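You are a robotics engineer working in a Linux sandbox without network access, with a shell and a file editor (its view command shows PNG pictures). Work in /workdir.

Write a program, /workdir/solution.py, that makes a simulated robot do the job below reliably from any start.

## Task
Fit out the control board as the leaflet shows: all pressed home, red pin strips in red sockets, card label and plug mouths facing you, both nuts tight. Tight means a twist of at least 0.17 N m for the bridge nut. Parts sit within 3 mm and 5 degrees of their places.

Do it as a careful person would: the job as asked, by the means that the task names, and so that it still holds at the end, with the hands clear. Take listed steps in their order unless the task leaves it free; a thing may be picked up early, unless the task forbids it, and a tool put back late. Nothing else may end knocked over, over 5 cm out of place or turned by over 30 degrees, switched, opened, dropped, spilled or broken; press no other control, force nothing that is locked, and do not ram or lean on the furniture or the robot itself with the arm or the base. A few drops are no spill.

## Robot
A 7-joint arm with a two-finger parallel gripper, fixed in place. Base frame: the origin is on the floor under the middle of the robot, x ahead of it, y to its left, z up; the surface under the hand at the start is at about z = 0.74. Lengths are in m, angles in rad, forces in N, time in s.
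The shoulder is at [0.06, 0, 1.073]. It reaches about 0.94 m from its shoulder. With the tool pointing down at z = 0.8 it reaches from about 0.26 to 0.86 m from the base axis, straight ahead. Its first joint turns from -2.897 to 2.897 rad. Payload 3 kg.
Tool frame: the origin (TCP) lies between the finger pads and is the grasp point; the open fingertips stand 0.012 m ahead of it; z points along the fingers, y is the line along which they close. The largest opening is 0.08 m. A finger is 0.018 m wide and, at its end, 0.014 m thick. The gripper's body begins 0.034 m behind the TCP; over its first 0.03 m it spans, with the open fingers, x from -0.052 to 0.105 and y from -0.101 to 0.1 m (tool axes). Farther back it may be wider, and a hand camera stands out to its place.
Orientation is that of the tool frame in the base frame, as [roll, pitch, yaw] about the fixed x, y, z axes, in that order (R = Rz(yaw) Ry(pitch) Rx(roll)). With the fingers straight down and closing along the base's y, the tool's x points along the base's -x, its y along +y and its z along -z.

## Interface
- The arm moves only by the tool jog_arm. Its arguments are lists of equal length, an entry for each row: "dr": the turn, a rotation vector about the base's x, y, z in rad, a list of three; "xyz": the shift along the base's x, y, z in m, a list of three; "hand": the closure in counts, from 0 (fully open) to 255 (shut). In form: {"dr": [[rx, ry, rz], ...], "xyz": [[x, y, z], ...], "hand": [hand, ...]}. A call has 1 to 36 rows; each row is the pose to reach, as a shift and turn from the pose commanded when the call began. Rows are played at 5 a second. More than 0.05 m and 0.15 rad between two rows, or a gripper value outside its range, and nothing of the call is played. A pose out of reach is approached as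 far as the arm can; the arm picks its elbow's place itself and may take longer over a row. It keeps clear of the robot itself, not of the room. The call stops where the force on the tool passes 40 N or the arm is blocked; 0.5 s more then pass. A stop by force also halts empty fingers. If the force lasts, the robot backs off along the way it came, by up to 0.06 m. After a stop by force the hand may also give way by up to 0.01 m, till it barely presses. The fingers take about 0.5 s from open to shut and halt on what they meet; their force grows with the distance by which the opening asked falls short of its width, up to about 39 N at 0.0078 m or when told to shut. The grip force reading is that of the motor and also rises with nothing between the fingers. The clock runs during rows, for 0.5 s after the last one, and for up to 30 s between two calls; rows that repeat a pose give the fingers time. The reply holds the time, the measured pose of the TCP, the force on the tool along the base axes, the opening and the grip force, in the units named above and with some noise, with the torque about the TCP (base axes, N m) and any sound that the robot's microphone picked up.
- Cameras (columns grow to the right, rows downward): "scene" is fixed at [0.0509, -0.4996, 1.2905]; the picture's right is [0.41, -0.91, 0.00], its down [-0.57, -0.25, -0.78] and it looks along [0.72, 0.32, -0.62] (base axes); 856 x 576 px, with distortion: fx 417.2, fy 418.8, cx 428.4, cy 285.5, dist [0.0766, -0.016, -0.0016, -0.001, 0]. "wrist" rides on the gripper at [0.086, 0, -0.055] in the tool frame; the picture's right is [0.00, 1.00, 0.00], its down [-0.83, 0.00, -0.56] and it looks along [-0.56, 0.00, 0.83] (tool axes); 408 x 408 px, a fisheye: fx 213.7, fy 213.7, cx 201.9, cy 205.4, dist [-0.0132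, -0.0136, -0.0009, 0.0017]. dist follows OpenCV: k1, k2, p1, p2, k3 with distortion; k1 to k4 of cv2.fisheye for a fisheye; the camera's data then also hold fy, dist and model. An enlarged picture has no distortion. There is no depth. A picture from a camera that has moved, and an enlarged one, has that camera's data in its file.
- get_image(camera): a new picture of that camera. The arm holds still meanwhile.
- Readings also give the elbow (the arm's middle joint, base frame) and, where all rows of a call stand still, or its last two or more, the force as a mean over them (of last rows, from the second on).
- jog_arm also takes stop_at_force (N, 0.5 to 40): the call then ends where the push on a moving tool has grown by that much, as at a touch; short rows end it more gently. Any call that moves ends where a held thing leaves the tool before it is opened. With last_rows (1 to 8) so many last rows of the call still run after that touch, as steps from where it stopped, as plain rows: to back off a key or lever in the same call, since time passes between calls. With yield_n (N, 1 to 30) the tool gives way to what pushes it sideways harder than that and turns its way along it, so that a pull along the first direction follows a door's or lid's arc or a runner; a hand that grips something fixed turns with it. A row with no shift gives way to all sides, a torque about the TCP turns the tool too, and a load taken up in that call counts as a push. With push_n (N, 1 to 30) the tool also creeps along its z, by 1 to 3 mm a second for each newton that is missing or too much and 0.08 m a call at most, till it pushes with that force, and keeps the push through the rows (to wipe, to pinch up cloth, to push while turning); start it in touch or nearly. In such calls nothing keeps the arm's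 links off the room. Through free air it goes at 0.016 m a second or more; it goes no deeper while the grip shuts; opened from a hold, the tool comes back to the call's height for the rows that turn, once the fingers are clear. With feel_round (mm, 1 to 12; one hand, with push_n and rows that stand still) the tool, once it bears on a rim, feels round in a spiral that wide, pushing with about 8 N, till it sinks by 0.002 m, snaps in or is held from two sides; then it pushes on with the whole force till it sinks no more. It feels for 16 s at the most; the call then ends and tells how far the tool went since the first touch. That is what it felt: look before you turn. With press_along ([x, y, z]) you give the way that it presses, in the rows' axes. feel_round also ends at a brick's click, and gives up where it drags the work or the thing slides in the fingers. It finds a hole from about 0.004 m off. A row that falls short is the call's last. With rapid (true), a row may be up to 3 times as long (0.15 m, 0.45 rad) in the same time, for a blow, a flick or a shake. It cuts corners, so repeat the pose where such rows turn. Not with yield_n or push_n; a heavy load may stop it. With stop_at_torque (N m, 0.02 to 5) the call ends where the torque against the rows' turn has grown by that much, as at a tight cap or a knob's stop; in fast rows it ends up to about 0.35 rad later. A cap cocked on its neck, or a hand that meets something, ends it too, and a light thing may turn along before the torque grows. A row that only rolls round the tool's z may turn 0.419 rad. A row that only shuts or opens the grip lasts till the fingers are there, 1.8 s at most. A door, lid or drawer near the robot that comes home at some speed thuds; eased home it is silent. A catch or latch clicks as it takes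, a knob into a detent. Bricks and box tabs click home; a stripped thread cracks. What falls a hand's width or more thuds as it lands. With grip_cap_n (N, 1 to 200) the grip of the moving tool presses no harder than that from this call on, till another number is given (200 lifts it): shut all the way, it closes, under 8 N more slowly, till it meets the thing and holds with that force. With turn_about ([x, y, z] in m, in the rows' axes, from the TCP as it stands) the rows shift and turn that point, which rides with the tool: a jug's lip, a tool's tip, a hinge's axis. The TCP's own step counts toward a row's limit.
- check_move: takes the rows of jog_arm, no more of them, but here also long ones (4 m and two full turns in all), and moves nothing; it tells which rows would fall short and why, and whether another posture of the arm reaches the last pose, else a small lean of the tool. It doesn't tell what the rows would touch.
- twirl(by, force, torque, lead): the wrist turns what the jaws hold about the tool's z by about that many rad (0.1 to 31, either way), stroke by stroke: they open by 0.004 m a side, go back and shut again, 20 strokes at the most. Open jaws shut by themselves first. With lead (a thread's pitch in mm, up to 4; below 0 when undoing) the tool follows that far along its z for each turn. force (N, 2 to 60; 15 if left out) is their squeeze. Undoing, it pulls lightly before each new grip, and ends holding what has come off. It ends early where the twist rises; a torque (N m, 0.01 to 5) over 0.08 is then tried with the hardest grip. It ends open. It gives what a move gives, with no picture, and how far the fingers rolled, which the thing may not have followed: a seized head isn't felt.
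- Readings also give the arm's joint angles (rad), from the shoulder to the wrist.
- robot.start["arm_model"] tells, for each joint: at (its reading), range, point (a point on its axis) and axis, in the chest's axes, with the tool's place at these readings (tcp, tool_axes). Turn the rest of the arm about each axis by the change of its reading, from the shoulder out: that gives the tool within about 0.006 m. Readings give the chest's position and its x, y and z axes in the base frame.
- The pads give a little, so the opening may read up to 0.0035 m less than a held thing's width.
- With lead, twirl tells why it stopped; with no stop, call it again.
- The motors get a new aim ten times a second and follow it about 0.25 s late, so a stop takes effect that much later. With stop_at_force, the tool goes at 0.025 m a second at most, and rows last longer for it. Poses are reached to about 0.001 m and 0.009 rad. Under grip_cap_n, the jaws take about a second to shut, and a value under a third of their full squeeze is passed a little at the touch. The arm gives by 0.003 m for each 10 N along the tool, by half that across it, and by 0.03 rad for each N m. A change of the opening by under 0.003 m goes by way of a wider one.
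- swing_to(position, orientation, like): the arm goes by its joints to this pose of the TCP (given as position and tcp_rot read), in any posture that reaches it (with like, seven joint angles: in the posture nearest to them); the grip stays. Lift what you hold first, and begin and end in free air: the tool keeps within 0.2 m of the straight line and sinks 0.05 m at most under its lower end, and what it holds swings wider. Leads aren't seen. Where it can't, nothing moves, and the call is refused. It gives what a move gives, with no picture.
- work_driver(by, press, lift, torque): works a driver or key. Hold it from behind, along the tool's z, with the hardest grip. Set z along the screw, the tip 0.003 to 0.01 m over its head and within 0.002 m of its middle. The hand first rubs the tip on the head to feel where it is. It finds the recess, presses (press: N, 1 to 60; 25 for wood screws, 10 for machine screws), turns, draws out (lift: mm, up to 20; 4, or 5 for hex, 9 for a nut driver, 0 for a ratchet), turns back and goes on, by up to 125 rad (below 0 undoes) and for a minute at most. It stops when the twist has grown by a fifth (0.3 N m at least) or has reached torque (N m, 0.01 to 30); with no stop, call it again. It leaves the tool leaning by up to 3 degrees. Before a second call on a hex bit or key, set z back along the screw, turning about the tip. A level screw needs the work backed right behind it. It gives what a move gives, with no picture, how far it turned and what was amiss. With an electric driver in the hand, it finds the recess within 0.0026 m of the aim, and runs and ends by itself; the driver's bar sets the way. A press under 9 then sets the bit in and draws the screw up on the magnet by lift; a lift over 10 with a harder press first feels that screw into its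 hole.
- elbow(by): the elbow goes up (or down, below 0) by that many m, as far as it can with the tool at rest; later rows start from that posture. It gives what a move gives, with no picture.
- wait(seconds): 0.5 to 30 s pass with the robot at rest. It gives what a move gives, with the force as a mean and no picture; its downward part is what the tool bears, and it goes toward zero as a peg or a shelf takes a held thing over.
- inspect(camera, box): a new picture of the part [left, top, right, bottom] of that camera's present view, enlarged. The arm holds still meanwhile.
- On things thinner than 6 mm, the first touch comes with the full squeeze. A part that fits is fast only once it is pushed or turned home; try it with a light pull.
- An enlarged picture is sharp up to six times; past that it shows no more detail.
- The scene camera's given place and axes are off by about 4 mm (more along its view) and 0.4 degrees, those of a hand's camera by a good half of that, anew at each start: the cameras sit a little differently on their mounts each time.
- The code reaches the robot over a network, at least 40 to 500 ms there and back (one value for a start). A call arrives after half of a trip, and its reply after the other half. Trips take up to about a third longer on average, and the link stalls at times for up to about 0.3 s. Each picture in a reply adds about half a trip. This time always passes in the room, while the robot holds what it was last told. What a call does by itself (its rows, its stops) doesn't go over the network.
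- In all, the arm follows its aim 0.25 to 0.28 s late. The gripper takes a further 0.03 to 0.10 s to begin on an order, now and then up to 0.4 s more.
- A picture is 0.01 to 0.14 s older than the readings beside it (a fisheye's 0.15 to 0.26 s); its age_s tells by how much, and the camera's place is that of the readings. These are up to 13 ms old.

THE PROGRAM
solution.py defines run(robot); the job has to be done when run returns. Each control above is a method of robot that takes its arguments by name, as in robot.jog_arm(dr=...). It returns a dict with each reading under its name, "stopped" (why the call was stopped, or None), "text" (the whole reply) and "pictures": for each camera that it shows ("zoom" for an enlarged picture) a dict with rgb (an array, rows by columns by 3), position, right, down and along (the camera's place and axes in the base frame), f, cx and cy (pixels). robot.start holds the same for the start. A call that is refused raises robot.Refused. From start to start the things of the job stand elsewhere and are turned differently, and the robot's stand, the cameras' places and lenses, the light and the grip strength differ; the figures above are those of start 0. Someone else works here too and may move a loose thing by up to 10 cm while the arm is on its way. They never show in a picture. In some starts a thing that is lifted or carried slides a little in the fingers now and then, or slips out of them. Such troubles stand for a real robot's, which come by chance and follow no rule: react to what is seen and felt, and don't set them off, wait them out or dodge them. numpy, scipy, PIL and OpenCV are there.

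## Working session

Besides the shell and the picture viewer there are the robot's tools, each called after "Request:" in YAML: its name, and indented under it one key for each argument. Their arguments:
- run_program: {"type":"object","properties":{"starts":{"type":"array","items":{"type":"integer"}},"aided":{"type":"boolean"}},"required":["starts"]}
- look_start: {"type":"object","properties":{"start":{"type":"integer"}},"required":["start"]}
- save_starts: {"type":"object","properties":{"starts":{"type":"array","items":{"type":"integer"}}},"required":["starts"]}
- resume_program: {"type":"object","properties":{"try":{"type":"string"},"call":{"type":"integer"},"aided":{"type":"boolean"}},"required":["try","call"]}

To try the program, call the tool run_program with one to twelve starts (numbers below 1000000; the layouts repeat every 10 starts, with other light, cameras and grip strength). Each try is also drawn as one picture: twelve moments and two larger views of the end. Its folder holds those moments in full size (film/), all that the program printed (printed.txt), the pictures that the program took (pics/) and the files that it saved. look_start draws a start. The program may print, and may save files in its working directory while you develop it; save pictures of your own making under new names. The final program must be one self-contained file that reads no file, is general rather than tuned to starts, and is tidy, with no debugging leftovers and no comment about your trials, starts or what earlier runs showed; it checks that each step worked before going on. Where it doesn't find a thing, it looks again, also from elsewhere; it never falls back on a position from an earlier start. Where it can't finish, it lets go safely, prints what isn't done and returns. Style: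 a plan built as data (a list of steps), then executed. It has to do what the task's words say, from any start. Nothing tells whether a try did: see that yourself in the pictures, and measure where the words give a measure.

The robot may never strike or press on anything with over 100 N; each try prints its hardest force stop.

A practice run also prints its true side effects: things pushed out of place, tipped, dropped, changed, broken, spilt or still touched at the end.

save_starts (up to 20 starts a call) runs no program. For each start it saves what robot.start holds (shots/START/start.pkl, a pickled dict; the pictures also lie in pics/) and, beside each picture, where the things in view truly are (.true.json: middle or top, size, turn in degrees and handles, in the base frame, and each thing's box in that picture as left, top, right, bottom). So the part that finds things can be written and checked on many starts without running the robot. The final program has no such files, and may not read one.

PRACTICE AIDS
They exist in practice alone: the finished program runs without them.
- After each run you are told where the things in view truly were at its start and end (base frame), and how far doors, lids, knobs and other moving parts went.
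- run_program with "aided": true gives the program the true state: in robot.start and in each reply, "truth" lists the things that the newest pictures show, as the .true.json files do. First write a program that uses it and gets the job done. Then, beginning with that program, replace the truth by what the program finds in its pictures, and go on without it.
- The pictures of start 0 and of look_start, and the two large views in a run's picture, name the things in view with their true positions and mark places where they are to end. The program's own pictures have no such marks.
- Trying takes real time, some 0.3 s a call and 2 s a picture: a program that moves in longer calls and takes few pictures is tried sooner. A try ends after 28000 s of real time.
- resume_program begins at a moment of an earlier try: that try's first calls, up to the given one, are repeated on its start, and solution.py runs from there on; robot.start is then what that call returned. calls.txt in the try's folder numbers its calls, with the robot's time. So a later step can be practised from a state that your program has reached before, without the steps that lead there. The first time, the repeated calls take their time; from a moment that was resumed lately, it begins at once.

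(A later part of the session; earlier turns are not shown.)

```bash
cd /workdir; cp -r src old/src_0830; for s in 20 21 24 25 26 27 28 29; do echo "#### $s"; grep -E "TROUBLE|SKIPPED" runs/031_start$s/log.txt | cut -c1-170; done; cat hooks.py
```

```text
#### 20
 550.5  92.2 p96 TROUBLE in take the grip on the blue driver failed s186 e0.94 c0.85 l294 dinf
 669.3 112.1 p123 TROUBLE in travel stopped in row 26: the held thing left the tool; the commanded pose is now the measured one
 669.3 112.1 p123 TROUBLE in set_down stopped in row 26: the held thing left the tool; the commanded pose is now the measured one s187 e0.95 c0.87 l286 dinf
1771.2 292.5 p207 TROUBLE in come_over the plug isn't where it was s36 e0.38 c0.77 l117 dinf
1771.2 292.5 p207 TROUBLE in take the plug isn't where it was s36 e0.38 c0.77 l117 dinf
2475.7 353.2 p269 TROUBLE in come_over the nut isn't where it was s-69 e0.01 c0.40 l108 dinf
2475.7 353.2 p269 TROUBLE in take the nut isn't where it was s-69 e0.01 c0.40 l108 dinf
2894.3 381.0 p303 TROUBLE in travel stopped in row 14: the held thing left the tool; the commanded pose is now the measured one
2894.3 381.0 p303 TROUBLE in slip_in stopped in row 14: the held thing left the tool; the commanded pose is now the measured one s108 e0.91 c0.77 l110 dinf
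#### 21
1014.1 209.2 p113 TROUBLE in descend something is in the hand's way: stopped in row 10: the force on the tool changed by as much as was asked; the commanded pose now lies
1014.1 209.2 p113 TROUBLE in slip_in something is in the hand's way: stopped in row 10: the force on the tool changed by as much as was asked; the commanded pose now lies
1026.2 209.3 p113 TROUBLE in travel stopped in row 25: the held thing left the tool; the commanded pose is now the measured one
1026.2 209.3 p113 TROUBLE in set_down stopped in row 25: the held thing left the tool; the commanded pose is now the measured one s16 e0.75 c0.37 l75 dinf
1026.2 209.3 p113 TROUBLE in set_aside stopped in row 25: the held thing left the tool; the commanded pose is now the measured one s16 e0.75 c0.37 l75 dinf
1300.7 238.8 p154 TROUBLE in slip_in the red fuse doesn't go in s56 e0.97 c0.86 l72 dinf
1530.0 259.6 p182 TROUBLE in slip_in the red fuse doesn't go in s34 e0.80 c0.83 l50 dinf
1756.5 279.9 p214 SKIPPED
2530.1 336.6 p260 TROUBLE in take stopped in row 1: the force on the tool passed its limit at 40 N (the readings are from after the stop); the commanded pose is now the m
#### 24
 676.8 121.9 p113 TROUBLE in take the grip on the blue driver failed s223 e0.94 c0.87 l355 dinf
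1457.7 335.6 p393 SKIPPED
1864.9 388.4 p436 TROUBLE in come_over the blue fuse isn't where it was s-117 e0.01 c0.08 l144 dinf
1864.9 388.4 p436 TROUBLE in take the blue fuse isn't where it was s-117 e0.01 c0.08 l144 dinf
#### 25
 314.0  80.9 p80 TROUBLE in travel stopped in row 7: the held thing left the tool; the commanded pose is now the measured one
 314.0  80.9 p80 TROUBLE in press_home stopped in row 7: the held thing left the tool; the commanded pose is now the measured one s189 e0.95 c0.97 l256 dinf
1043.7 143.4 p140 TROUBLE in release stopped in row 1: the force on the tool passed its limit at 40 N (the readings are from after the stop); the commanded pose is now th
1043.7 143.4 p140 TROUBLE in set_down stopped in row 1: the force on the tool passed its limit at 40 N (the readings are from after the stop); the commanded pose is now t
1053.0 143.5 p140 TROUBLE in set_down the grip on the red fuse failed s136 e0.95 c0.98 l144 dinf
1053.0 143.5 p140 TROUBLE in set_aside the grip on the red fuse failed s136 e0.95 c0.98 l144 dinf
#### 26
 602.4 142.4 p105 TROUBLE in release stopped in row 1: the force on the tool passed its limit at 40 N (the readings are from after the stop); the commanded pose is now th
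 602.4 142.4 p105 TROUBLE in set_down stopped in row 1: the force on the tool passed its limit at 40 N (the readings are from after the stop); the commanded pose is now t
 611.7 142.5 p105 TROUBLE in set_down the grip on the blue driver failed s174 e0.83 c0.93 l313 dinf
 611.7 142.5 p105 TROUBLE in set_aside the grip on the blue driver failed s174 e0.83 c0.93 l313 dinf
 955.4 174.2 p145 TROUBLE in release stopped in row 1: the force on the tool passed its limit at 40 N (the readings are from after the stop); the commanded pose is now th
 955.4 174.2 p145 TROUBLE in set_down stopped in row 1: the force on the tool passed its limit at 40 N (the readings are from after the stop); the commanded pose is now t
 964.6 174.2 p145 TROUBLE in set_down the grip on the red fuse failed s131 e0.93 c0.96 l144 dinf
 964.6 174.2 p145 TROUBLE in set_aside the grip on the red fuse failed s131 e0.93 c0.96 l144 dinf
1087.5 197.5 p176 TROUBLE in come_over the red fuse isn't where it was s155 e0.97 c1.00 l159 dinf
1087.5 197.5 p176 TROUBLE in take the red fuse isn't where it was s155 e0.97 c1.00 l159 dinf
1651.2 260.9 p235 TROUBLE in release stopped in row 1: the force on the tool passed its limit at 40 N (the readings are from after the stop); the commanded pose is now th
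1651.2 260.9 p235 TROUBLE in set_down stopped in row 1: the force on the tool passed its limit at 40 N (the readings are from after the stop); the commanded pose is now t
1660.3 261.0 p235 TROUBLE in set_down the grip on the yellow fuse failed s107 e0.93 c0.94 l110 dinf
1660.3 261.0 p235 TROUBLE in set_aside the grip on the yellow fuse failed s107 e0.93 c0.94 l110 dinf
2064.6 292.5 p284 TROUBLE in come_over the plug isn't where it was s28 e0.28 c0.80 l119 dinf
2064.6 292.5 p284 TROUBLE in take the plug isn't where it was s28 e0.28 c0.80 l119 dinf
#### 27
 569.6 127.6 p122 TROUBLE in come_over the blue driver isn't where it was s-175 e0.01 c0.00 l252 dinf
 569.6 127.6 p122 TROUBLE in take the blue driver isn't where it was s-175 e0.01 c0.00 l252 dinf
1918.0 239.3 p266 TROUBLE in come_over the memory card isn't where it was s-25 e0.26 c0.67 l162 dinf
1918.0 239.3 p266 TROUBLE in take the memory card isn't where it was s-25 e0.26 c0.67 l162 dinf
#### 28
2858.5 272.0 p248 TROUBLE in tighten it doesn't come tight s103 e0.87 c0.77 l133 dinf
2862.3 272.4 p248 TROUBLE in travel no clear way for the arm
2862.3 272.4 p248 TROUBLE in sweep no clear way for the arm
2862.3 272.4 p248 TROUBLE in survey no clear way for the arm
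3037.7 320.6 p308 TROUBLE in travel no clear way for the arm
3037.7 320.6 p308 TROUBLE in sweep no clear way for the arm
3037.7 320.6 p308 TROUBLE in survey no clear way for the arm
3217.6 372.7 p368 SKIPPED
#### 29
 793.4 107.8 p112 TROUBLE in travel stopped in row 8: the held thing left the tool; the commanded pose is now the measured one
 793.4 107.8 p112 TROUBLE in set_down stopped in row 8: the held thing left the tool; the commanded pose is now the measured one s100 e0.93 c0.94 l129 dinf
 986.7 133.2 p140 TROUBLE in slip_in the red fuse doesn't go in s27 e0.76 c0.70 l53 dinf
1137.1 156.1 p168 TROUBLE in descend something is in the hand's way: stopped in row 8: the force on the tool changed by as much as was asked; the commanded pose now lies 
1137.1 156.1 p168 TROUBLE in slip_in something is in the hand's way: stopped in row 8: the force on the tool changed by as much as was asked; the commanded pose now lies 
1354.1 177.5 p196 TROUBLE in slip_in the red fuse doesn't go in s10 e0.69 c0.44 l56 dinf
1769.7 227.1 p237 TROUBLE in slip_in the blue fuse doesn't go in s18 e0.67 c0.61 l56 dinf
1912.9 244.2 p265 TROUBLE in descend something is in the hand's way: stopped in row 10: the force on the tool changed by as much as was asked; the commanded pose now lies
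1912.9 244.2 p265 TROUBLE in slip_in something is in the hand's way: stopped in row 10: the force on the tool changed by as much as was asked; the commanded pose now lies
2124.9 263.2 p293 TROUBLE in slip_in the blue fuse doesn't go in s35 e0.68 c0.84 l74 dinf
2140.8 263.3 p293 TROUBLE in descend something is in the hand's way: stopped in row 6: the held thing left the tool; the commanded pose is now the measured one s35 e0.68 
2140.8 263.3 p293 TROUBLE in set_down something is in the hand's way: stopped in row 6: the held thing left the tool; the commanded pose is now the measured one s35 e0.68
2140.8 263.3 p293 TROUBLE in set_aside something is in the hand's way: stopped in row 6: the held thing left the tool; the commanded pose is now the measured one s35 e0.6
2471.7 323.5 p334 SKIPPED
2709.1 355.6 p345 TROUBLE in slip_in the yellow fuse doesn't go in s24 e0.73 c0.66 l56 dinf
2851.6 378.7 p373 TROUBLE in descend something is in the hand's way: stopped in row 10: the force on the tool changed by as much as was asked; the commanded pose now lies
2851.6 378.7 p373 TROUBLE in slip_in something is in the hand's way: stopped in row 10: the force on the tool changed by as much as was asked; the commanded pose now lies
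3061.2 402.6 p401 TROUBLE in slip_in the yellow fuse doesn't go in s21 e0.67 c0.66 l56 dinf
3315.1 427.6 p432 TROUBLE in slip_in the yellow fuse doesn't go in s9 e0.61 c0.50 l56 dinf
3346.4 427.8 p432 SKIPPED
import os
TRUE_NAME = {'blue driver': 'blue stepper', 'gold driver': 'gold stepper', 'nut': 'nut', 'plug': 'plug', 'relay': 'relay', 'radio module': 'radio', 'memory card': 'card', 'memory stick': 'stick', 'fan bridge': 'fan bridge', 'board': 'control board'}
def truly(thing):
    """the true thing nearest to an estimated one: offset of its middle (mm, in the thing's axes), yaw and tilt"""
    ts = [t for t in DEV.get('truth') or () if 'centre' in t and max(t['size']) < 2.2 * thing.kind.shape.radius + 0.004]
    if not ts: return 'no truth'
    c = apply(thing.T, thing.kind.shape.corners); mid = (c.min(0) + c.max(0)) / 2
    t = min(ts, key=lambda t: norm(np.array(t['centre']) - mid))
    return 'TRUE %s d%s dyaw %.0f tilt %s/%.0f z%s' % (t['name'][:14], np.round((np.array(t['centre']) - mid) @ (thing.T[:3, :3] if thing.tilt < 30 else np.eye(3)) * 1000, 1), wrapped(t['yaw'] - heading(thing.T[:3, 0])), t['tilt'], thing.tilt, np.round(np.array(t['foot_top_z']) * 1000 - 740))
wrap(Handler, 'come_over', lambda s, r, pre, m: log(' over', fmtm(DEV['m']), np.round(r * 1000, 2), truly(m.thing)))
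wrap(Handler, 'take', lambda s, r, pre, m: log(' took %.1f' % (s.arm.opening * 1000), np.round((s.arm.load.T @ m.pinch.G)[:3, 3] * 1000, 2)))
wrap(Handler, 'weight', lambda s, r, pre, *a: a and log(' weight %.2f' % r))
def _load(s, r, pre, view):
    m = DEV['m']; c = s.arm.load.kind.shape.middle; was = Thing(s.arm.load.kind, s.arm.T @ pre['load'])
    log(' load', fmtm(m), np.round((apply(m.T, c) - was.middle) @ was.T[:3, :3] * 1000, 2), 'ADOPTED' * (not np.allclose(pre['load'], s.arm.load.T)), truly(was))
wrap(Handler, 'check_load', _load)
wrap(Handler, 'check_fixture', lambda s, r, pre, f, view: log(' fixture', fmtm(DEV['m']), np.round((inverse(f.T) @ DEV['m'].T)[:2, 3] * 1000, 2)))
def _push(s, r, pre, force, rows, **o):
    log('  push', force, ' '.join('%s%s' % (k[0], v) for k, v in o.items()), (rel(s.T @ s.load.T) if s.load else rel(s.T)) if BOARD in s.world.fixtures else '', 'd', np.round((s.T - pre['T'])[:3, 3] * 1000, 1), np.round(s.force, 1), s.reading.get('heard') or '')
wrap(Arm, 'push', _push)
for _n in ('slip_in', 'set_down', 'drag', 'clear_hand', 'set_aside', 'put_back', 'lower', 'press_home', 'release', 'descend', 'tighten'): wrap(Handler, _n, lambda *a, **k: None)
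wrap(Handler, 'press_top', lambda s, r, pre, t: log(' top', r))
wrap(Handler, 'is_fast', lambda s, r, pre: log(' fast?', r))
def preload(job, folder):
    """take the first survey from an earlier run on the same start"""
    def pickles(f):
        out = []
        with open(f, 'rb') as h:
            while True:
                try: out.append(pickle.load(h))
                except EOFError: return out
    w = next(w for w in pickles(folder + '/worlds.pkl') if w['tag'] in ('survey', 'end')); raw = pickles(folder + '/views.pkl'); cache = {}
    vars(job.arm.camera).update(w['camera']); W = job.world; W.table, W.level = w['table'], w['level']
    def view(n):
        if n not in cache: d = dict(raw[n - 1]); d['rgb'] = cv2.imdecode(d['png'], 1); cache[n] = View(d, job.arm.camera, d['opening'])
        return cache[n]
    mk = lambda t: Thing(NAMED[t[0]], t[1], t[2], [view(n) for n in t[3]])
    W.fixtures = {NAMED[t[0]]: mk(t) for t in w['fixtures']}; W.loose = [mk(t) for t in w['loose']]
    job.lookout.calibrated, job.lookout.surveys, job.stale = True, 1, False
wrap(Lookout, 'sits_right', lambda s, r, pre, t: log('FITTED', t.kind.name, r, fmtm(DEV['m']), rel(DEV['m'].T), truly(t)))
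START = int(os.getcwd().split('start')[-1].split('/')[0]) if 'start' in os.getcwd() else 0
_advance = Job.advance
class Skip(Exception): pass
def advance(self, step):
    if DEV.get('step') is not step: DEV['step'], DEV['t0'] = step, self.arm.reading['clock']; log('=== STEP', PLAN.index(step), step.kind.name)
    if self.arm.reading['clock'] - DEV['t0'] > DEV.get('step_limit', 1e9): log('SKIPPED'); print('SKIPPED', step.kind.name); return True
    return _advance(self, step)
Job.advance = advance
_top = Handler.press_top
def press_top(self, t):
    DEV['quiet'] = True
    try: return _top(self, t)
    finally: DEV['quiet'] = False
Handler.press_top = press_top
```

```bash
cd /workdir; cat dev.py; awk '$1>=690 && $1<=1400' runs/031_start29/log.txt | cut -c1-230 | head -150
```

```text
# ================================================================ development aids (never in the final file)
import pickle, time, traceback
LOG, NAMED = [], {}
for _k in KIT + [BRIDGE, BOARD, DRIVER_TRAY, FITTINGS_TRAY, LEAFLET, LEAFLET_FOOT]: NAMED[_k.name] = _k
DEV = dict(arm=None, n=0, file=None)
def log(*a):
    if DEV['file'] is None: DEV['file'] = open('log.txt', 'w')
    arm = DEV['arm']
    print('%6.1f %5.1f p%d' % (arm.reading['clock'] if arm else 0, time.process_time(), DEV['n']), *a, file=DEV['file'], flush=True)
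def fmt(T):
    if T is None: return 'None'
    e = Rotation.from_matrix(T[:3, :3]).as_euler('xyz', degrees=True)
    return '(%.1f %.1f %.1f|%.1f %.1f %.1f)' % (*(T[:3, 3] * 1000 - [0, 0, 740]), *e)
def fmtm(m): return 's%.0f e%.2f c%.2f l%.0f d%.0f' % (m.score, m.edges, m.colour, m.length, m.lead)
def after(cls, name):
    def deco(f):
        old = getattr(cls, name)
        def new(self, *a, **k):
            try: r = old(self, *a, **k)
            except Trouble as t:
                log('TROUBLE in', name, str(t)[:150]); raise
            f(self, r, *a, **k); return r
        setattr(cls, name, new)
    return deco
@after(Arm, '__init__')
def _(self, r, *a): DEV['arm'] = self
@after(View, '__init__')
def _(self, r, picture, camera, opening):
    if DEV['arm'] is None or DEV.get('offline'): return
    DEV['n'] += 1; self.n = DEV['n']
    d = {k: v for k, v in picture.items() if k != 'rgb'}; d['opening'] = opening; d['truth'] = DEV.get('truth')
    d['png'] = cv2.imencode('.png', np.ascontiguousarray(picture['rgb']))[1]
    with open('views.pkl', 'ab') as f: pickle.dump(d, f)
def snapshot(world, tag):
    arm = DEV['arm']; c = arm.camera
    def T(t): return (t.kind.name, t.T, t.exact, [v.n for v in t.views])
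    d = dict(tag=tag, clock=arm.reading['clock'], table=world.table, level=world.level, fixtures=[T(t) for t in world.fixtures.values()],
             loose=[T(t) for t in world.loose], fitted=[T(t) for t in world.fitted], camera=dict(vars(c)), reading={k: v for k, v in arm.reading.items() if k not in ('pictures',)},
             start={k: v for k, v in arm.robot.start.items() if k != 'pictures'})
    with open('worlds.pkl', 'ab') as f: pickle.dump(d, f)
@after(World, 'identify')
def _(self, r, kinds, point, views, *a, **k):
    log('identify', np.round(point * 1000 - [0, 0, 740]), [v.n for v in views], *['%s %s %s;' % (kd.name, fmtm(m), fmt(m.T) if i == 0 else '') for i, (kd, m) in enumerate(r[:2])])
@after(Lookout, 'calibrate')
def _(self, r): log('calibrated', np.round(self.camera.error * 1000, 1), fmt(self.world.fixtures[BOARD].T))
@after(Lookout, 'sweep')
def _(self, r): log('swept', r[0][0].n)
@after(Lookout, 'survey')
def _(self, r, *a): log('surveyed; missing', [k.name for k in self.missing()]); snapshot(self.world, 'survey')
@after(Arm, 'swing')
def _(self, r, goal, q): log('swing', np.round(self.q - q, 2))
@after(Arm, 'travel')
def _(self, r, goal):
    q = self.chain.posture(goal); e = norm((self.T - goal)[:3, 3])
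    if q is None or np.abs(self.q - q).max() > 0.4 or e > 2 * MM: log('travel', fmt(goal), 'err %.1f' % (e * 1000), None if q is None else np.round(self.q - q, 2))
def rel(T):
    B = DEV['arm'].world.fixtures[BOARD].T; L = inverse(B) @ T
    return '[%.1f %.1f %.1f|%.1f %.1f %.1f]' % (*(L[:3, 3] * 1000), *Rotation.from_matrix(L[:3, :3]).as_euler('xyz', degrees=True))
def showmove(m):
    if m is None: return 'NONE'
    W0 = m.start @ m.pinch.G; W1 = m.goal @ m.pinch.G; p = lambda W: np.degrees(np.arcsin(W[2, 0]))
    return '%s %s %s -> %s [%s y%.0f p%.0f>y%.0f p%.0f a%.0f w%.1f o%.1f c%.1f]' % (m.way, m.thing.kind.name, fmt(m.thing.T), np.round(m.goal[:2, 3] * 1000), 'xyz'[np.abs(m.pinch.G[:3, 1]).argmax()], wrapped(yaw_of(W0)), p(W0), wrapped(yaw_of(W1)), p(W1), m.pinch.area, m.pinch.width * 1000, m.opening * 1000, m.cost)
@after(Planner, 'next_move')
def _(self, r, things, seat):
    log('MOVE', showmove(r))
    if not DEV.get('offline'): snapshot(self.world, 'move')
_match = match
def match(*a, **k):
    DEV['m'] = _match(*a, **k); return DEV['m']
def wrap(cls, name, note):
    old = getattr(cls, name)
    def new(self, *a, **k):
        pre = dict(load=DEV['arm'].load and DEV['arm'].load.T.copy(), T=DEV['arm'].T)
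        try: r = old(self, *a, **k)
        except Trouble as t:
            log('TROUBLE in', name, str(t)[:150], fmtm(DEV['m']) if 'm' in DEV else ''); raise
        note(self, r, pre, *a, **k); return r
    setattr(cls, name, new)
wrap(Lookout, 'examine', lambda s, r, pre, t: log('examined', t.kind.name, fmtm(DEV['m']), fmt(t.T)))
class Spy:
    def __init__(s, robot): s.r = robot
    def __getattr__(s, n):
        f = getattr(s.r, n)
        if n in ('start', 'Refused'): return f
        def g(**k):
            r = f(**k); DEV['truth'] = r.get('truth')
            d = {a: b for a, b in r.items() if a not in ('pictures', 'text', 'chest axes', 'chest position')}
            d['call'] = (n, {a: (len(b), b[-1]) if a in ('xyz', 'dr', 'hand') else b for a, b in k.items()})
            if 'feel_round' in k or n == 'twirl' or r.get('stopped') or r.get('heard'): d['text'] = r['text']
            with open('calls.pkl', 'ab') as h: pickle.dump(d, h)
            if n == 'twirl': log(' twirl', k, 'z %.1f' % (r['position'][2] * 1000 - 740), r.get('fingers rolled'), r.get('strokes'), r['moment'], 'q7 %.2f' % r['joint angles'][6], r.get('heard') or '', str(r['stopped'])[:90])
            elif (r.get('stopped') or r.get('heard')) and not (DEV.get('quiet') and 'as much as was asked' in str(r.get('stopped'))): log('   !', n, r.get('heard') or '', str(r.get('stopped') or '')[:130], r['ft_force'])
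            if r.get('clock', 0) > DEV.get('limit', 1e9): raise SystemError('time limit')
            return r
        return g
_run = run
def run(robot):
    try: _run(Spy(robot))
    except Exception: traceback.print_exc(); log(traceback.format_exc())
    snapshot(DEV['arm'].world, 'end'); import resource; print(resource.getrusage(0).ru_maxrss // 1024, 'MB', round(DEV['arm'].reading['clock']), 's', round(time.process_time()), 'cpu', DEV['n'], 'pics')
 700.2 103.8 p108 swing [-0.03 -0.    0.03  0.   -0.02  0.    0.  ]
 702.6 103.8 p108 travel (656.0 382.9 56.2|180.0 -0.0 -82.6) err 3.1 [-0.03  0.    0.03 -0.   -0.04 -0.    0.03]
 702.6 103.9 p109  over s185 e0.95 c0.94 l253 dinf [-0.1   0.01  0.1 ] TRUE gold stepper d d[0.3 0.9 0. ] dyaw -0 tilt 0/0 z[ 4. 26.]
 714.8 104.0 p109  took 11.2 [-0.89  0.    0.95]
 726.2 104.0 p109 swing [ 0.   -0.01 -0.01  0.    0.   -0.   -0.  ]
 728.6 104.2 p110  load s97 e0.92 c0.70 l161 dinf [ 0.    0.   -0.26]  TRUE gold stepper d d[-0.6  0.2 -0.1] dyaw -0 tilt 0/0 z[32. 54.]
 728.6 104.3 p110  fixture s335 e0.83 c0.63 l439 dinf [0.01 0.03]
 728.6 104.3 p110    ! jog_arm  stopped in row 6: the force on the tool changed by as much as was asked; the commanded pose now lies on the row's line, as far alo [-0.6, -1.1, -0.9]
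 733.1 104.3 p110   push 6 y1 [75.4 39.9 21.9|0.0 0.1 0.0] d [-0.1 -0.1 -1.4] [-1.1 -0.2  4.3] 
 733.1 104.3 p110    ! jog_arm snap  [-0.7, 0.9, 17.4]
 736.7 104.3 p110   push 18 y1 [75.5 40.0 16.5|0.4 -0.1 0.0] d [-0.1  0.  -5.4] [-1.6  0.3 15.6] snap
 739.0 104.3 p110   push 2 y1 [75.4 40.0 16.5|0.1 -0.0 0.0] d [0.1 0.  0. ] [ 2.6 -0.3  3.4] 
 750.6 104.4 p110   push 6 y1 [75.3 40.3 48.5|179.8 -0.2 -180.0] d [0. 0. 0.] [-0.8  0.3  5.5] 
 753.4 104.4 p110   push 18 y1 [75.2 40.3 48.2|179.7 0.1 -180.0] d [ 0.   0.1 -0.3] [-1.2  0.1 16.4] 
 755.4 104.4 p110   push 2 y1 [75.2 39.0 48.4|-179.8 0.1 -180.0] d [-1.3  0.   0.2] [2.  0.2 4.4] 
 758.2 104.4 p110  top True
 758.2 104.6 p111 FITTED gold driver True s144 e0.96 c0.68 l237 dinf [75.0 40.3 14.0|0.3 0.4 -0.1] TRUE gold stepper d d[ 0.2 -0.8 -0.2] dyaw 0 tilt 0/0 z[14. 36.]
 758.2 104.6 p111 === STEP 6 red fuse
 758.2 107.4 p111 MOVE table red fuse (862.2 -266.6 2.1|-88.6 -0.2 -156.6) -> [425.  -7.] [x y-67 p-34>y53 p-36 a11 w18.2 o29.1 c6.6]
 768.0 107.6 p111 swing [ 0.02 -0.   -0.02  0.    0.   -0.01  0.  ]
 772.1 107.7 p112  over s100 e0.93 c0.94 l129 dinf [-0.12  0.    0.21] TRUE red fuse d[-2.   0.6 -0.5] dyaw -179 tilt 87/89 z[-1.  5.]
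 784.3 107.8 p112  took 17.2 [0.04 0.   1.02]
 791.0 107.8 p112    ! jog_arm  stopped in row 8: the held thing left the tool; the commanded pose is now the measured one [-0.3, -0.2, -1.3]
 793.4 107.8 p112 TROUBLE in travel stopped in row 8: the held thing left the tool; the commanded pose is now the measured one
 793.4 107.8 p112 TROUBLE in set_down stopped in row 8: the held thing left the tool; the commanded pose is now the measured one s100 e0.93 c0.94 l129 dinf
 810.5 107.9 p112 swing [-0.02 -0.    0.03  0.   -0.01 -0.   -0.  ]
 828.6 108.5 p122 swing [ 0.06 -0.   -0.06 -0.   -0.01  0.    0.  ]
 835.4 108.7 p127 travel (666.7 -332.4 359.9|180.0 0.0 180.0) err 2.2 [-0.06 -0.01  0.08  0.02 -0.04 -0.01  0.02]
 841.3 108.9 p130 travel (690.0 70.0 359.9|180.0 0.0 180.0) err 4.9 [-0.25 -0.01  0.28  0.02 -0.07 -0.01  0.05]
 849.0 109.1 p133 swing [-0.01  0.    0.02 -0.   -0.01  0.    0.01]
 850.2 109.3 p136 swept 113
 872.4 124.9 p136 travel (443.4 115.7 118.3|-180.0 0.0 -179.8) err 2.3 [ 0.13 -0.01 -0.13  0.    0.01  0.01 -0.01]
 878.9 125.1 p137 swing [ 0.02 -0.   -0.02 -0.01 -0.01  0.01  0.01]
 880.6 126.0 p138 identify [428.  -4.   9.] [137, 138] red fuse s278 e0.96 c0.98 l288 dinf (421.0 -13.7 1.5|87.1 -0.1 131.8);
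 880.6 126.5 p138 surveyed; missing []
 880.6 132.5 p138 MOVE holder red fuse (421.0 -13.7 1.5|87.1 -0.1 131.8) -> [705. 405.] [x y-138 p-33>y167 p54 a16 w19.1 o29.1 c8.4]
 900.0 132.6 p138 travel (432.7 -3.2 45.9|180.0 33.1 41.8) err 2.0 [ 0.05 -0.   -0.05  0.01  0.02 -0.01 -0.02]
 900.0 132.7 p139  over s81 e0.96 c0.91 l89 dinf [-0.07 -0.01  0.11] TRUE red fuse d[-1.7 -1.4 -0.3] dyaw 0 tilt 87/87 z[-1.  5.]
 902.0 132.7 p139    ! jog_arm  stopped in row 14: the force on the tool changed by as much as was asked; the commanded pose now lies on the row's line, as far al [0.5, 0.9, 0.5]
 911.8 132.8 p139  took 18.1 [-0.67  0.   -0.55]
 920.1 132.8 p139 travel (692.9 407.7 41.0|-180.0 -54.0 -12.8) err 2.5 [-0.01 -0.    0.01 -0.   -0.   -0.   -0.  ]
 920.1 132.9 p140  load s27 e0.76 c0.70 l53 dinf [-0.    0.03  4.72] ADOPTED TRUE red fuse d[-0.1  0.9 -1.1] dyaw -0 tilt 1/0 z[22. 41.]
 925.9 132.9 p140   push 4  [-356.4 45.4 12.1|-0.2 -0.1 167.1] d [ 0.1  0.5 -1.3] [-1.2 -0.5  4. ] 
 927.5 132.9 p140   push 1  [-356.5 45.3 12.1|0.0 -0.2 167.1] d [0.  0.1 0.1] [0.1 0.1 1.7] 
 933.2 133.0 p140   push 4  [-356.9 43.2 11.9|-0.1 -0.2 167.2] d [ 0.4  0.6 -1.5] [-0.5 -0.6  3.4] 
 934.7 133.0 p140   push 1  [-356.2 42.6 12.1|-0.0 -0.2 167.2] d [-0.5 -0.7  0.2] [0.1 0.1 2. ] 
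 940.4 133.0 p140   push 4  [-356.8 43.8 12.0|-0.1 0.2 167.2] d [ 0.1  0.2 -2.1] [-0.9 -0.4  3.4] 
 941.9 133.0 p140   push 1  [-356.7 43.7 12.0|0.1 0.4 167.1] d [-0.1  0.   0. ] [-0.2 -0.   2.1] 
 947.6 133.0 p140   push 4  [-357.2 44.9 12.1|-0.2 -0.2 167.2] d [ 0.8  0.6 -2.7] [-1.  -0.5  3.4] 
 949.2 133.0 p140   push 1  [-356.8 44.3 12.0|0.0 -0.2 167.1] d [-0.5 -0.4  0. ] [-0.1  0.   1.9] 
 954.9 133.1 p140   push 4  [-356.6 44.1 11.8|-0.4 0.3 167.6] d [ 0.4  0.5 -3.5] [-0.2 -0.4  3.4] 
 956.4 133.1 p140   push 1  [-356.1 43.7 11.9|-0.1 0.3 167.6] d [-0.4 -0.5  0.2] [0.2 0.3 2. ] 
 962.1 133.1 p140   push 4  [-358.4 41.6 12.2|-0.3 -0.2 167.0] d [ 0.2  0.4 -2.8] [-0.1 -0.4  3. ] 
 963.6 133.1 p140   push 1  [-358.2 41.3 12.1|-0.2 -0.2 167.0] d [-0.3 -0.2 -0.1] [-0.1  0.1  1.9] 
 969.3 133.1 p140   push 4  [-356.4 45.2 12.1|-0.3 -0.2 167.0] d [ 0.3  0.5 -3.1] [-1.3 -0.5  3.4] 
 970.9 133.1 p140   push 1  [-356.5 45.2 12.2|-0.2 -0.2 167.0] d [0.  0.1 0.1] [-0.5 -0.6  1.7] 
 976.6 133.1 p140   push 4  [-358.4 44.1 12.0|0.3 0.2 167.6] d [ 0.1  0.1 -0.7] [-0.9 -0.5  3.6] 
 978.2 133.1 p140   push 1  [-358.4 44.0 12.0|0.4 0.2 167.6] d [-0.1  0.   0.1] [-0.5  0.   1.9] 
 983.8 133.1 p140   push 4  [-355.0 43.7 11.9|-0.4 -0.2 167.1] d [ 0.5  0.3 -2.3] [-0.3 -0.4  3.3] 
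 985.4 133.1 p140   push 1  [-355.3 43.2 12.2|-0.2 -0.2 167.1] d [-0.5  0.3  0.3] [-0.1 -0.2  2.4] 
 986.7 133.2 p140 TROUBLE in slip_in the red fuse doesn't go in s27 e0.76 c0.70 l53 dinf
 990.6 133.2 p140  fast? False
1006.9 133.3 p140   push 2  [48.0 -240.5 2.1|87.1 0.1 -179.9] d [ 0.1 -0.1 -2.5] [-0.1 -0.1  1.1] 
1025.1 133.4 p140 swing [ 0.03 -0.   -0.03  0.    0.   -0.01 -0.01]
1036.3 133.7 p145 swing [ 0.01 -0.   -0.01  0.   -0.    0.   -0.  ]
1046.5 134.0 p150 swing [-0.01 -0.01  0.01  0.    0.    0.   -0.01]
1053.3 134.3 p155 travel (650.0 344.0 359.9|180.0 0.0 180.0) err 2.7 [ 0.06 -0.   -0.07  0.01  0.03 -0.   -0.01]
1059.3 134.5 p158 travel (650.0 -70.0 359.9|180.0 0.0 180.0) err 2.3 [ 0.29  0.01 -0.31 -0.    0.04 -0.   -0.02]
1067.2 134.7 p161 swing [ 0.01  0.   -0.01 -0.01  0.    0.01  0.  ]
1068.3 134.9 p164 swept 141
1096.7 150.5 p165 swing [-0.01 -0.01  0.01  0.    0.01  0.01 -0.  ]
1098.4 150.5 p165 travel (397.0 79.9 118.3|180.0 0.0 179.9) err 2.6 [-0.01 -0.01  0.01 -0.    0.01  0.01 -0.01]
1098.4 151.2 p166 identify [425.   1.   9.] [165, 166] red fuse s270 e0.94 c0.96 l292 dinf (416.5 0.4 1.5|-87.7 -0.1 -90.9);
1098.4 151.6 p166 surveyed; missing []
1098.4 155.6 p166 MOVE holder red fuse (416.5 0.4 1.5|-87.7 -0.1 -90.9) -> [704. 405.] [x y179 p-34>y167 p54 a15 w19.1 o29.1 c8.6]
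1114.2 155.7 p166 travel (432.0 0.2 46.0|-180.0 33.7 -0.9) err 2.5 [ 0.3   0.02 -0.28  0.    0.14 -0.   -0.11]
1114.2 155.8 p167  over s77 e0.95 c0.88 l89 dinf [-0.26  0.03  0.4 ] TRUE red fuse d[-0.8 -0.2 -0.2] dyaw 180 tilt 87/88 z[-1.  5.]
1126.0 155.9 p167  took 18.3 [-0.39  0.   -0.31]
1134.2 156.1 p168  load s4 e0.57 c0.40 l74 dinf [ 0.   -0.03 21.77] ADOPTED TRUE red fuse d[-0.8  1.7 -1.6] dyaw -179 tilt 2/0 z[22. 41.]
1134.2 156.1 p168    ! jog_arm  stopped in row 8: the force on the tool changed by as much as was asked; the commanded pose now lies on the row's line, as far alo [-0.4, -0.3, 0.8]
1137.1 156.1 p168 TROUBLE in descend something is in the hand's way: stopped in row 8: the force on the tool changed by as much as was asked; the commanded pose now lies on the row's line s4 e0.57 c0.40 l74 dinf
1137.1 156.1 p168 TROUBLE in slip_in something is in the hand's way: stopped in row 8: the force on the tool changed by as much as was asked; the commanded pose now lies on the row's line s4 e0.57 c0.40 l74 dinf
1141.0 156.1 p168  fast? False
1151.2 156.2 p168 travel (414.7 0.0 45.9|180.0 33.6 -0.0) err 3.5 [ 0.32  0.01 -0.3   0.01  0.14  0.   -0.1 ]
1151.2 156.2 p168    ! jog_arm  stopped in row 14: the force on the tool changed by as much as was asked; the commanded pose now lies on the row's line, as far al [0.1, -1.0, 0.2]
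1157.0 156.2 p168   push 2  [48.4 -240.5 5.3|-87.8 0.0 -0.0] d [ 0.1  0.  -0.1] [-0.4  0.   2.2] 
1175.4 156.3 p168 swing [ 0.15 -0.   -0.14  0.   -0.01  0.    0.01]
1185.1 156.6 p173 swing [-0.    0.    0.   -0.01  0.    0.01 -0.  ]
1195.3 156.9 p178 swing [-0.17 -0.    0.16 -0.01  0.01  0.   -0.01]
1203.8 157.2 p183 travel (619.6 413.7 359.9|180.0 0.0 180.0) err 2.5 [-0.05 -0.    0.07  0.01 -0.04 -0.    0.03]
1219.2 157.6 p189 swing [ 0.01  0.   -0.01 -0.    0.01  0.   -0.01]
1220.3 157.8 p192 swept 169
1242.3 173.0 p192 travel (423.2 -118.4 118.3|-180.0 0.0 179.8) err 2.8 [-0.11 -0.    0.12  0.    0.    0.    0.01]
1248.9 173.2 p193 swing [-0.02 -0.    0.02 -0.    0.01  0.01 -0.01]
1250.7 173.9 p194 identify [407.   1.   9.] [193, 194] red fuse s272 e0.94 c0.98 l288 dinf (399.1 0.4 1.9|87.7 -0.1 88.7);
1250.7 174.3 p194 surveyed; missing []
1250.7 176.8 p194 MOVE holder red fuse (399.1 0.4 1.9|87.7 -0.1 88.7) -> [705. 406.] [x y179 p-34>y167 p54 a16 w19.1 o29.1 c8.5]
1265.1 177.1 p195  over s81 e0.96 c0.90 l90 dinf [-0.05  0.01  0.07] TRUE red fuse d[-0.4 -0.  -0.6] dyaw 0 tilt 87/88 z[-1.  5.]
1277.2 177.1 p195  took 18.4 [-0.78  0.    0.02]
1285.5 177.3 p196  load s10 e0.69 c0.44 l56 dinf [ 0.    0.06 10.93] ADOPTED TRUE red fuse d[ 0.1 -0.2 -0. ] dyaw -0 tilt 0/0 z[24. 43.]
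1285.5 177.3 p196    ! jog_arm  stopped in row 10: the force on the tool changed by as much as was asked; the commanded pose now lies on the row's line, as far al [0.2, -0.6, 0.1]
1291.6 177.3 p196   push 4  [-358.6 43.8 17.7|0.1 0.1 167.4] d [ 0.3  0.2 -0.1] [-0.9 -0.5  3.9] 
1293.2 177.3 p196   push 1  [-358.6 43.7 17.8|0.3 0.1 167.4] d [0.  0.  0.1] [ 0.1 -0.2  1.4] 
1294.5 177.3 p196    ! jog_arm  stopped in row 3: the force on the tool changed by as much as was asked; the commanded pose now lies on the row's line, as far alo [-0.4, -0.4, 0.9]
1298.9 177.3 p196   push 4  [-358.1 43.3 17.7|-0.4 0.1 167.4] d [-0.2  0.7 -0.3] [-0.4 -0.6  4. ] 
1300.4 177.3 p196   push 1  [-358.1 43.1 17.8|-0.2 0.1 167.5] d [-0.2 -0.1  0.1] [0.3 0.  1. ] 
1301.8 177.3 p196    ! jog_arm  stopped in row 4: the force on the tool changed by as much as was asked; the commanded pose now lies on the row's line, as far alo [0.2, 0.2, 1.2]
1306.3 177.3 p196   push 4  [-357.8 44.0 17.8|0.1 0.1 167.4] d [ 0.5  0.  -0.1] [-0.3 -0.3  3.7] 
1307.8 177.3 p196   push 1  [-357.8 43.8 17.9|0.3 0.1 167.4] d [-0.1  0.   0.1] [-0.1 -0.1  2. ] 
1309.2 177.3 p196    ! jog_arm  stopped in row 4: the force on the tool changed by as much as was asked; the commanded pose now lies on the row's line, as far alo [0.4, 0.2, 1.0]
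1313.8 177.4 p196   push 4  [-359.2 44.0 18.0|-0.3 0.1 167.5] d [ 0.1  0.2 -0.1] [-0.6 -0.8  4.2] 
1315.4 177.4 p196   push 1  [-359.1 44.0 18.1|-0.2 0.1 167.4] d [0.  0.  0.1] [-0.1  0.3  1.2] 
1316.7 177.4 p196    ! jog_arm  stopped in row 4: the force on the tool changed by as much as was asked; the commanded pose now lies on the row's line, as far alo [-0.3, 0.0, 0.9]
1321.3 177.4 p196   push 4  [-357.1 42.6 17.7|-0.3 0.1 167.4] d [ 0.4  0.3 -0.1] [-0.6 -0.4  4.1] 
1322.9 177.4 p196   push 1  [-357.1 42.6 17.8|-0.2 0.1 167.5] d [ 0.  -0.1  0.1] [-0.2 -0.1  1. ] 
1324.2 177.4 p196    ! jog_arm  stopped in row 4: the force on the tool changed by as much as was asked; the commanded pose now lies on the row's line, as far alo [-0.6, 0.2, 0.1]
1328.8 177.4 p196   push 4  [-358.8 42.8 17.9|-0.3 0.1 167.4] d [ 0.3  0.1 -0.1] [-0.6 -0.6  3.7] 
1330.3 177.4 p196   push 1  [-358.9 42.7 18.0|-0.2 0.1 167.5] d [-0.1  0.   0.1] [-0.1 -0.3  1.8] 
1331.7 177.4 p196    ! jog_arm  stopped in row 4: the force on the tool changed by as much as was asked; the commanded pose now lies on the row's line, as far alo [-0.5, -0.2, 1.5]
1336.2 177.4 p196   push 4  [-357.8 45.4 17.9|-0.2 0.1 167.5] d [0.1 0.1 0. ] [-0.8 -0.6  3.8] 
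1337.8 177.4 p196   push 1  [-357.8 45.4 17.9|-0.2 0.1 167.5] d [0. 0. 0.] [-0.4  0.1  0.8] 
1339.2 177.4 p196    ! jog_arm  stopped in row 4: the force on the tool changed by as much as was asked; the commanded pose now lies on the row's line, as far alo [0.1, -0.3, 1.1]
1343.8 177.4 p196   push 4  [-359.6 44.2 17.8|-0.3 0.1 167.5] d [ 0.2  0.  -0.1] [-0.8 -0.6  3.8] 
1345.3 177.4 p196   push 1  [-359.6 44.1 17.9|-0.1 0.1 167.5] d [-0.1  0.   0.1] [-0.2  0.1  1.2] 
1346.7 177.5 p196    ! jog_arm  stopped in row 4: the force on the tool changed by as much as was asked; the commanded pose now lies on the row's line, as far alo [-0.5, -0.5, 0.5]
1351.2 177.5 p196   push 4  [-356.1 43.2 17.7|-0.3 0.1 167.4] d [ 0.3  0.3 -0.1] [-0.7 -0.5  4.1] 
1352.8 177.5 p196   push 1  [-356.1 43.2 17.8|-0.2 0.1 167.4] d [0.  0.  0.1] [-0.5  0.   1.1] 
1354.1 177.5 p196 TROUBLE in slip_in the red fuse doesn't go in s10 e0.69 c0.44 l56 dinf
1358.1 177.5 p196  fast? False
1368.2 177.6 p196    ! jog_arm  stopped in row 14: the force on the tool changed by as much as was asked; the commanded pose now lies on the row's line, as far al [-1.1, 0.0, -0.1]
1374.1 177.6 p196   push 2  [47.7 -241.4 3.1|87.6 0.3 179.8] d [0.2 0.1 0. ] [-0.5  0.   2.4] 
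1397.3 178.0 p201 travel (470.0 70.0 359.9|180.0 0.0 180.0) err 2.6 [ 0.28 -0.01 -0.25  0.   -0.12 -0.    0.1 ]
```

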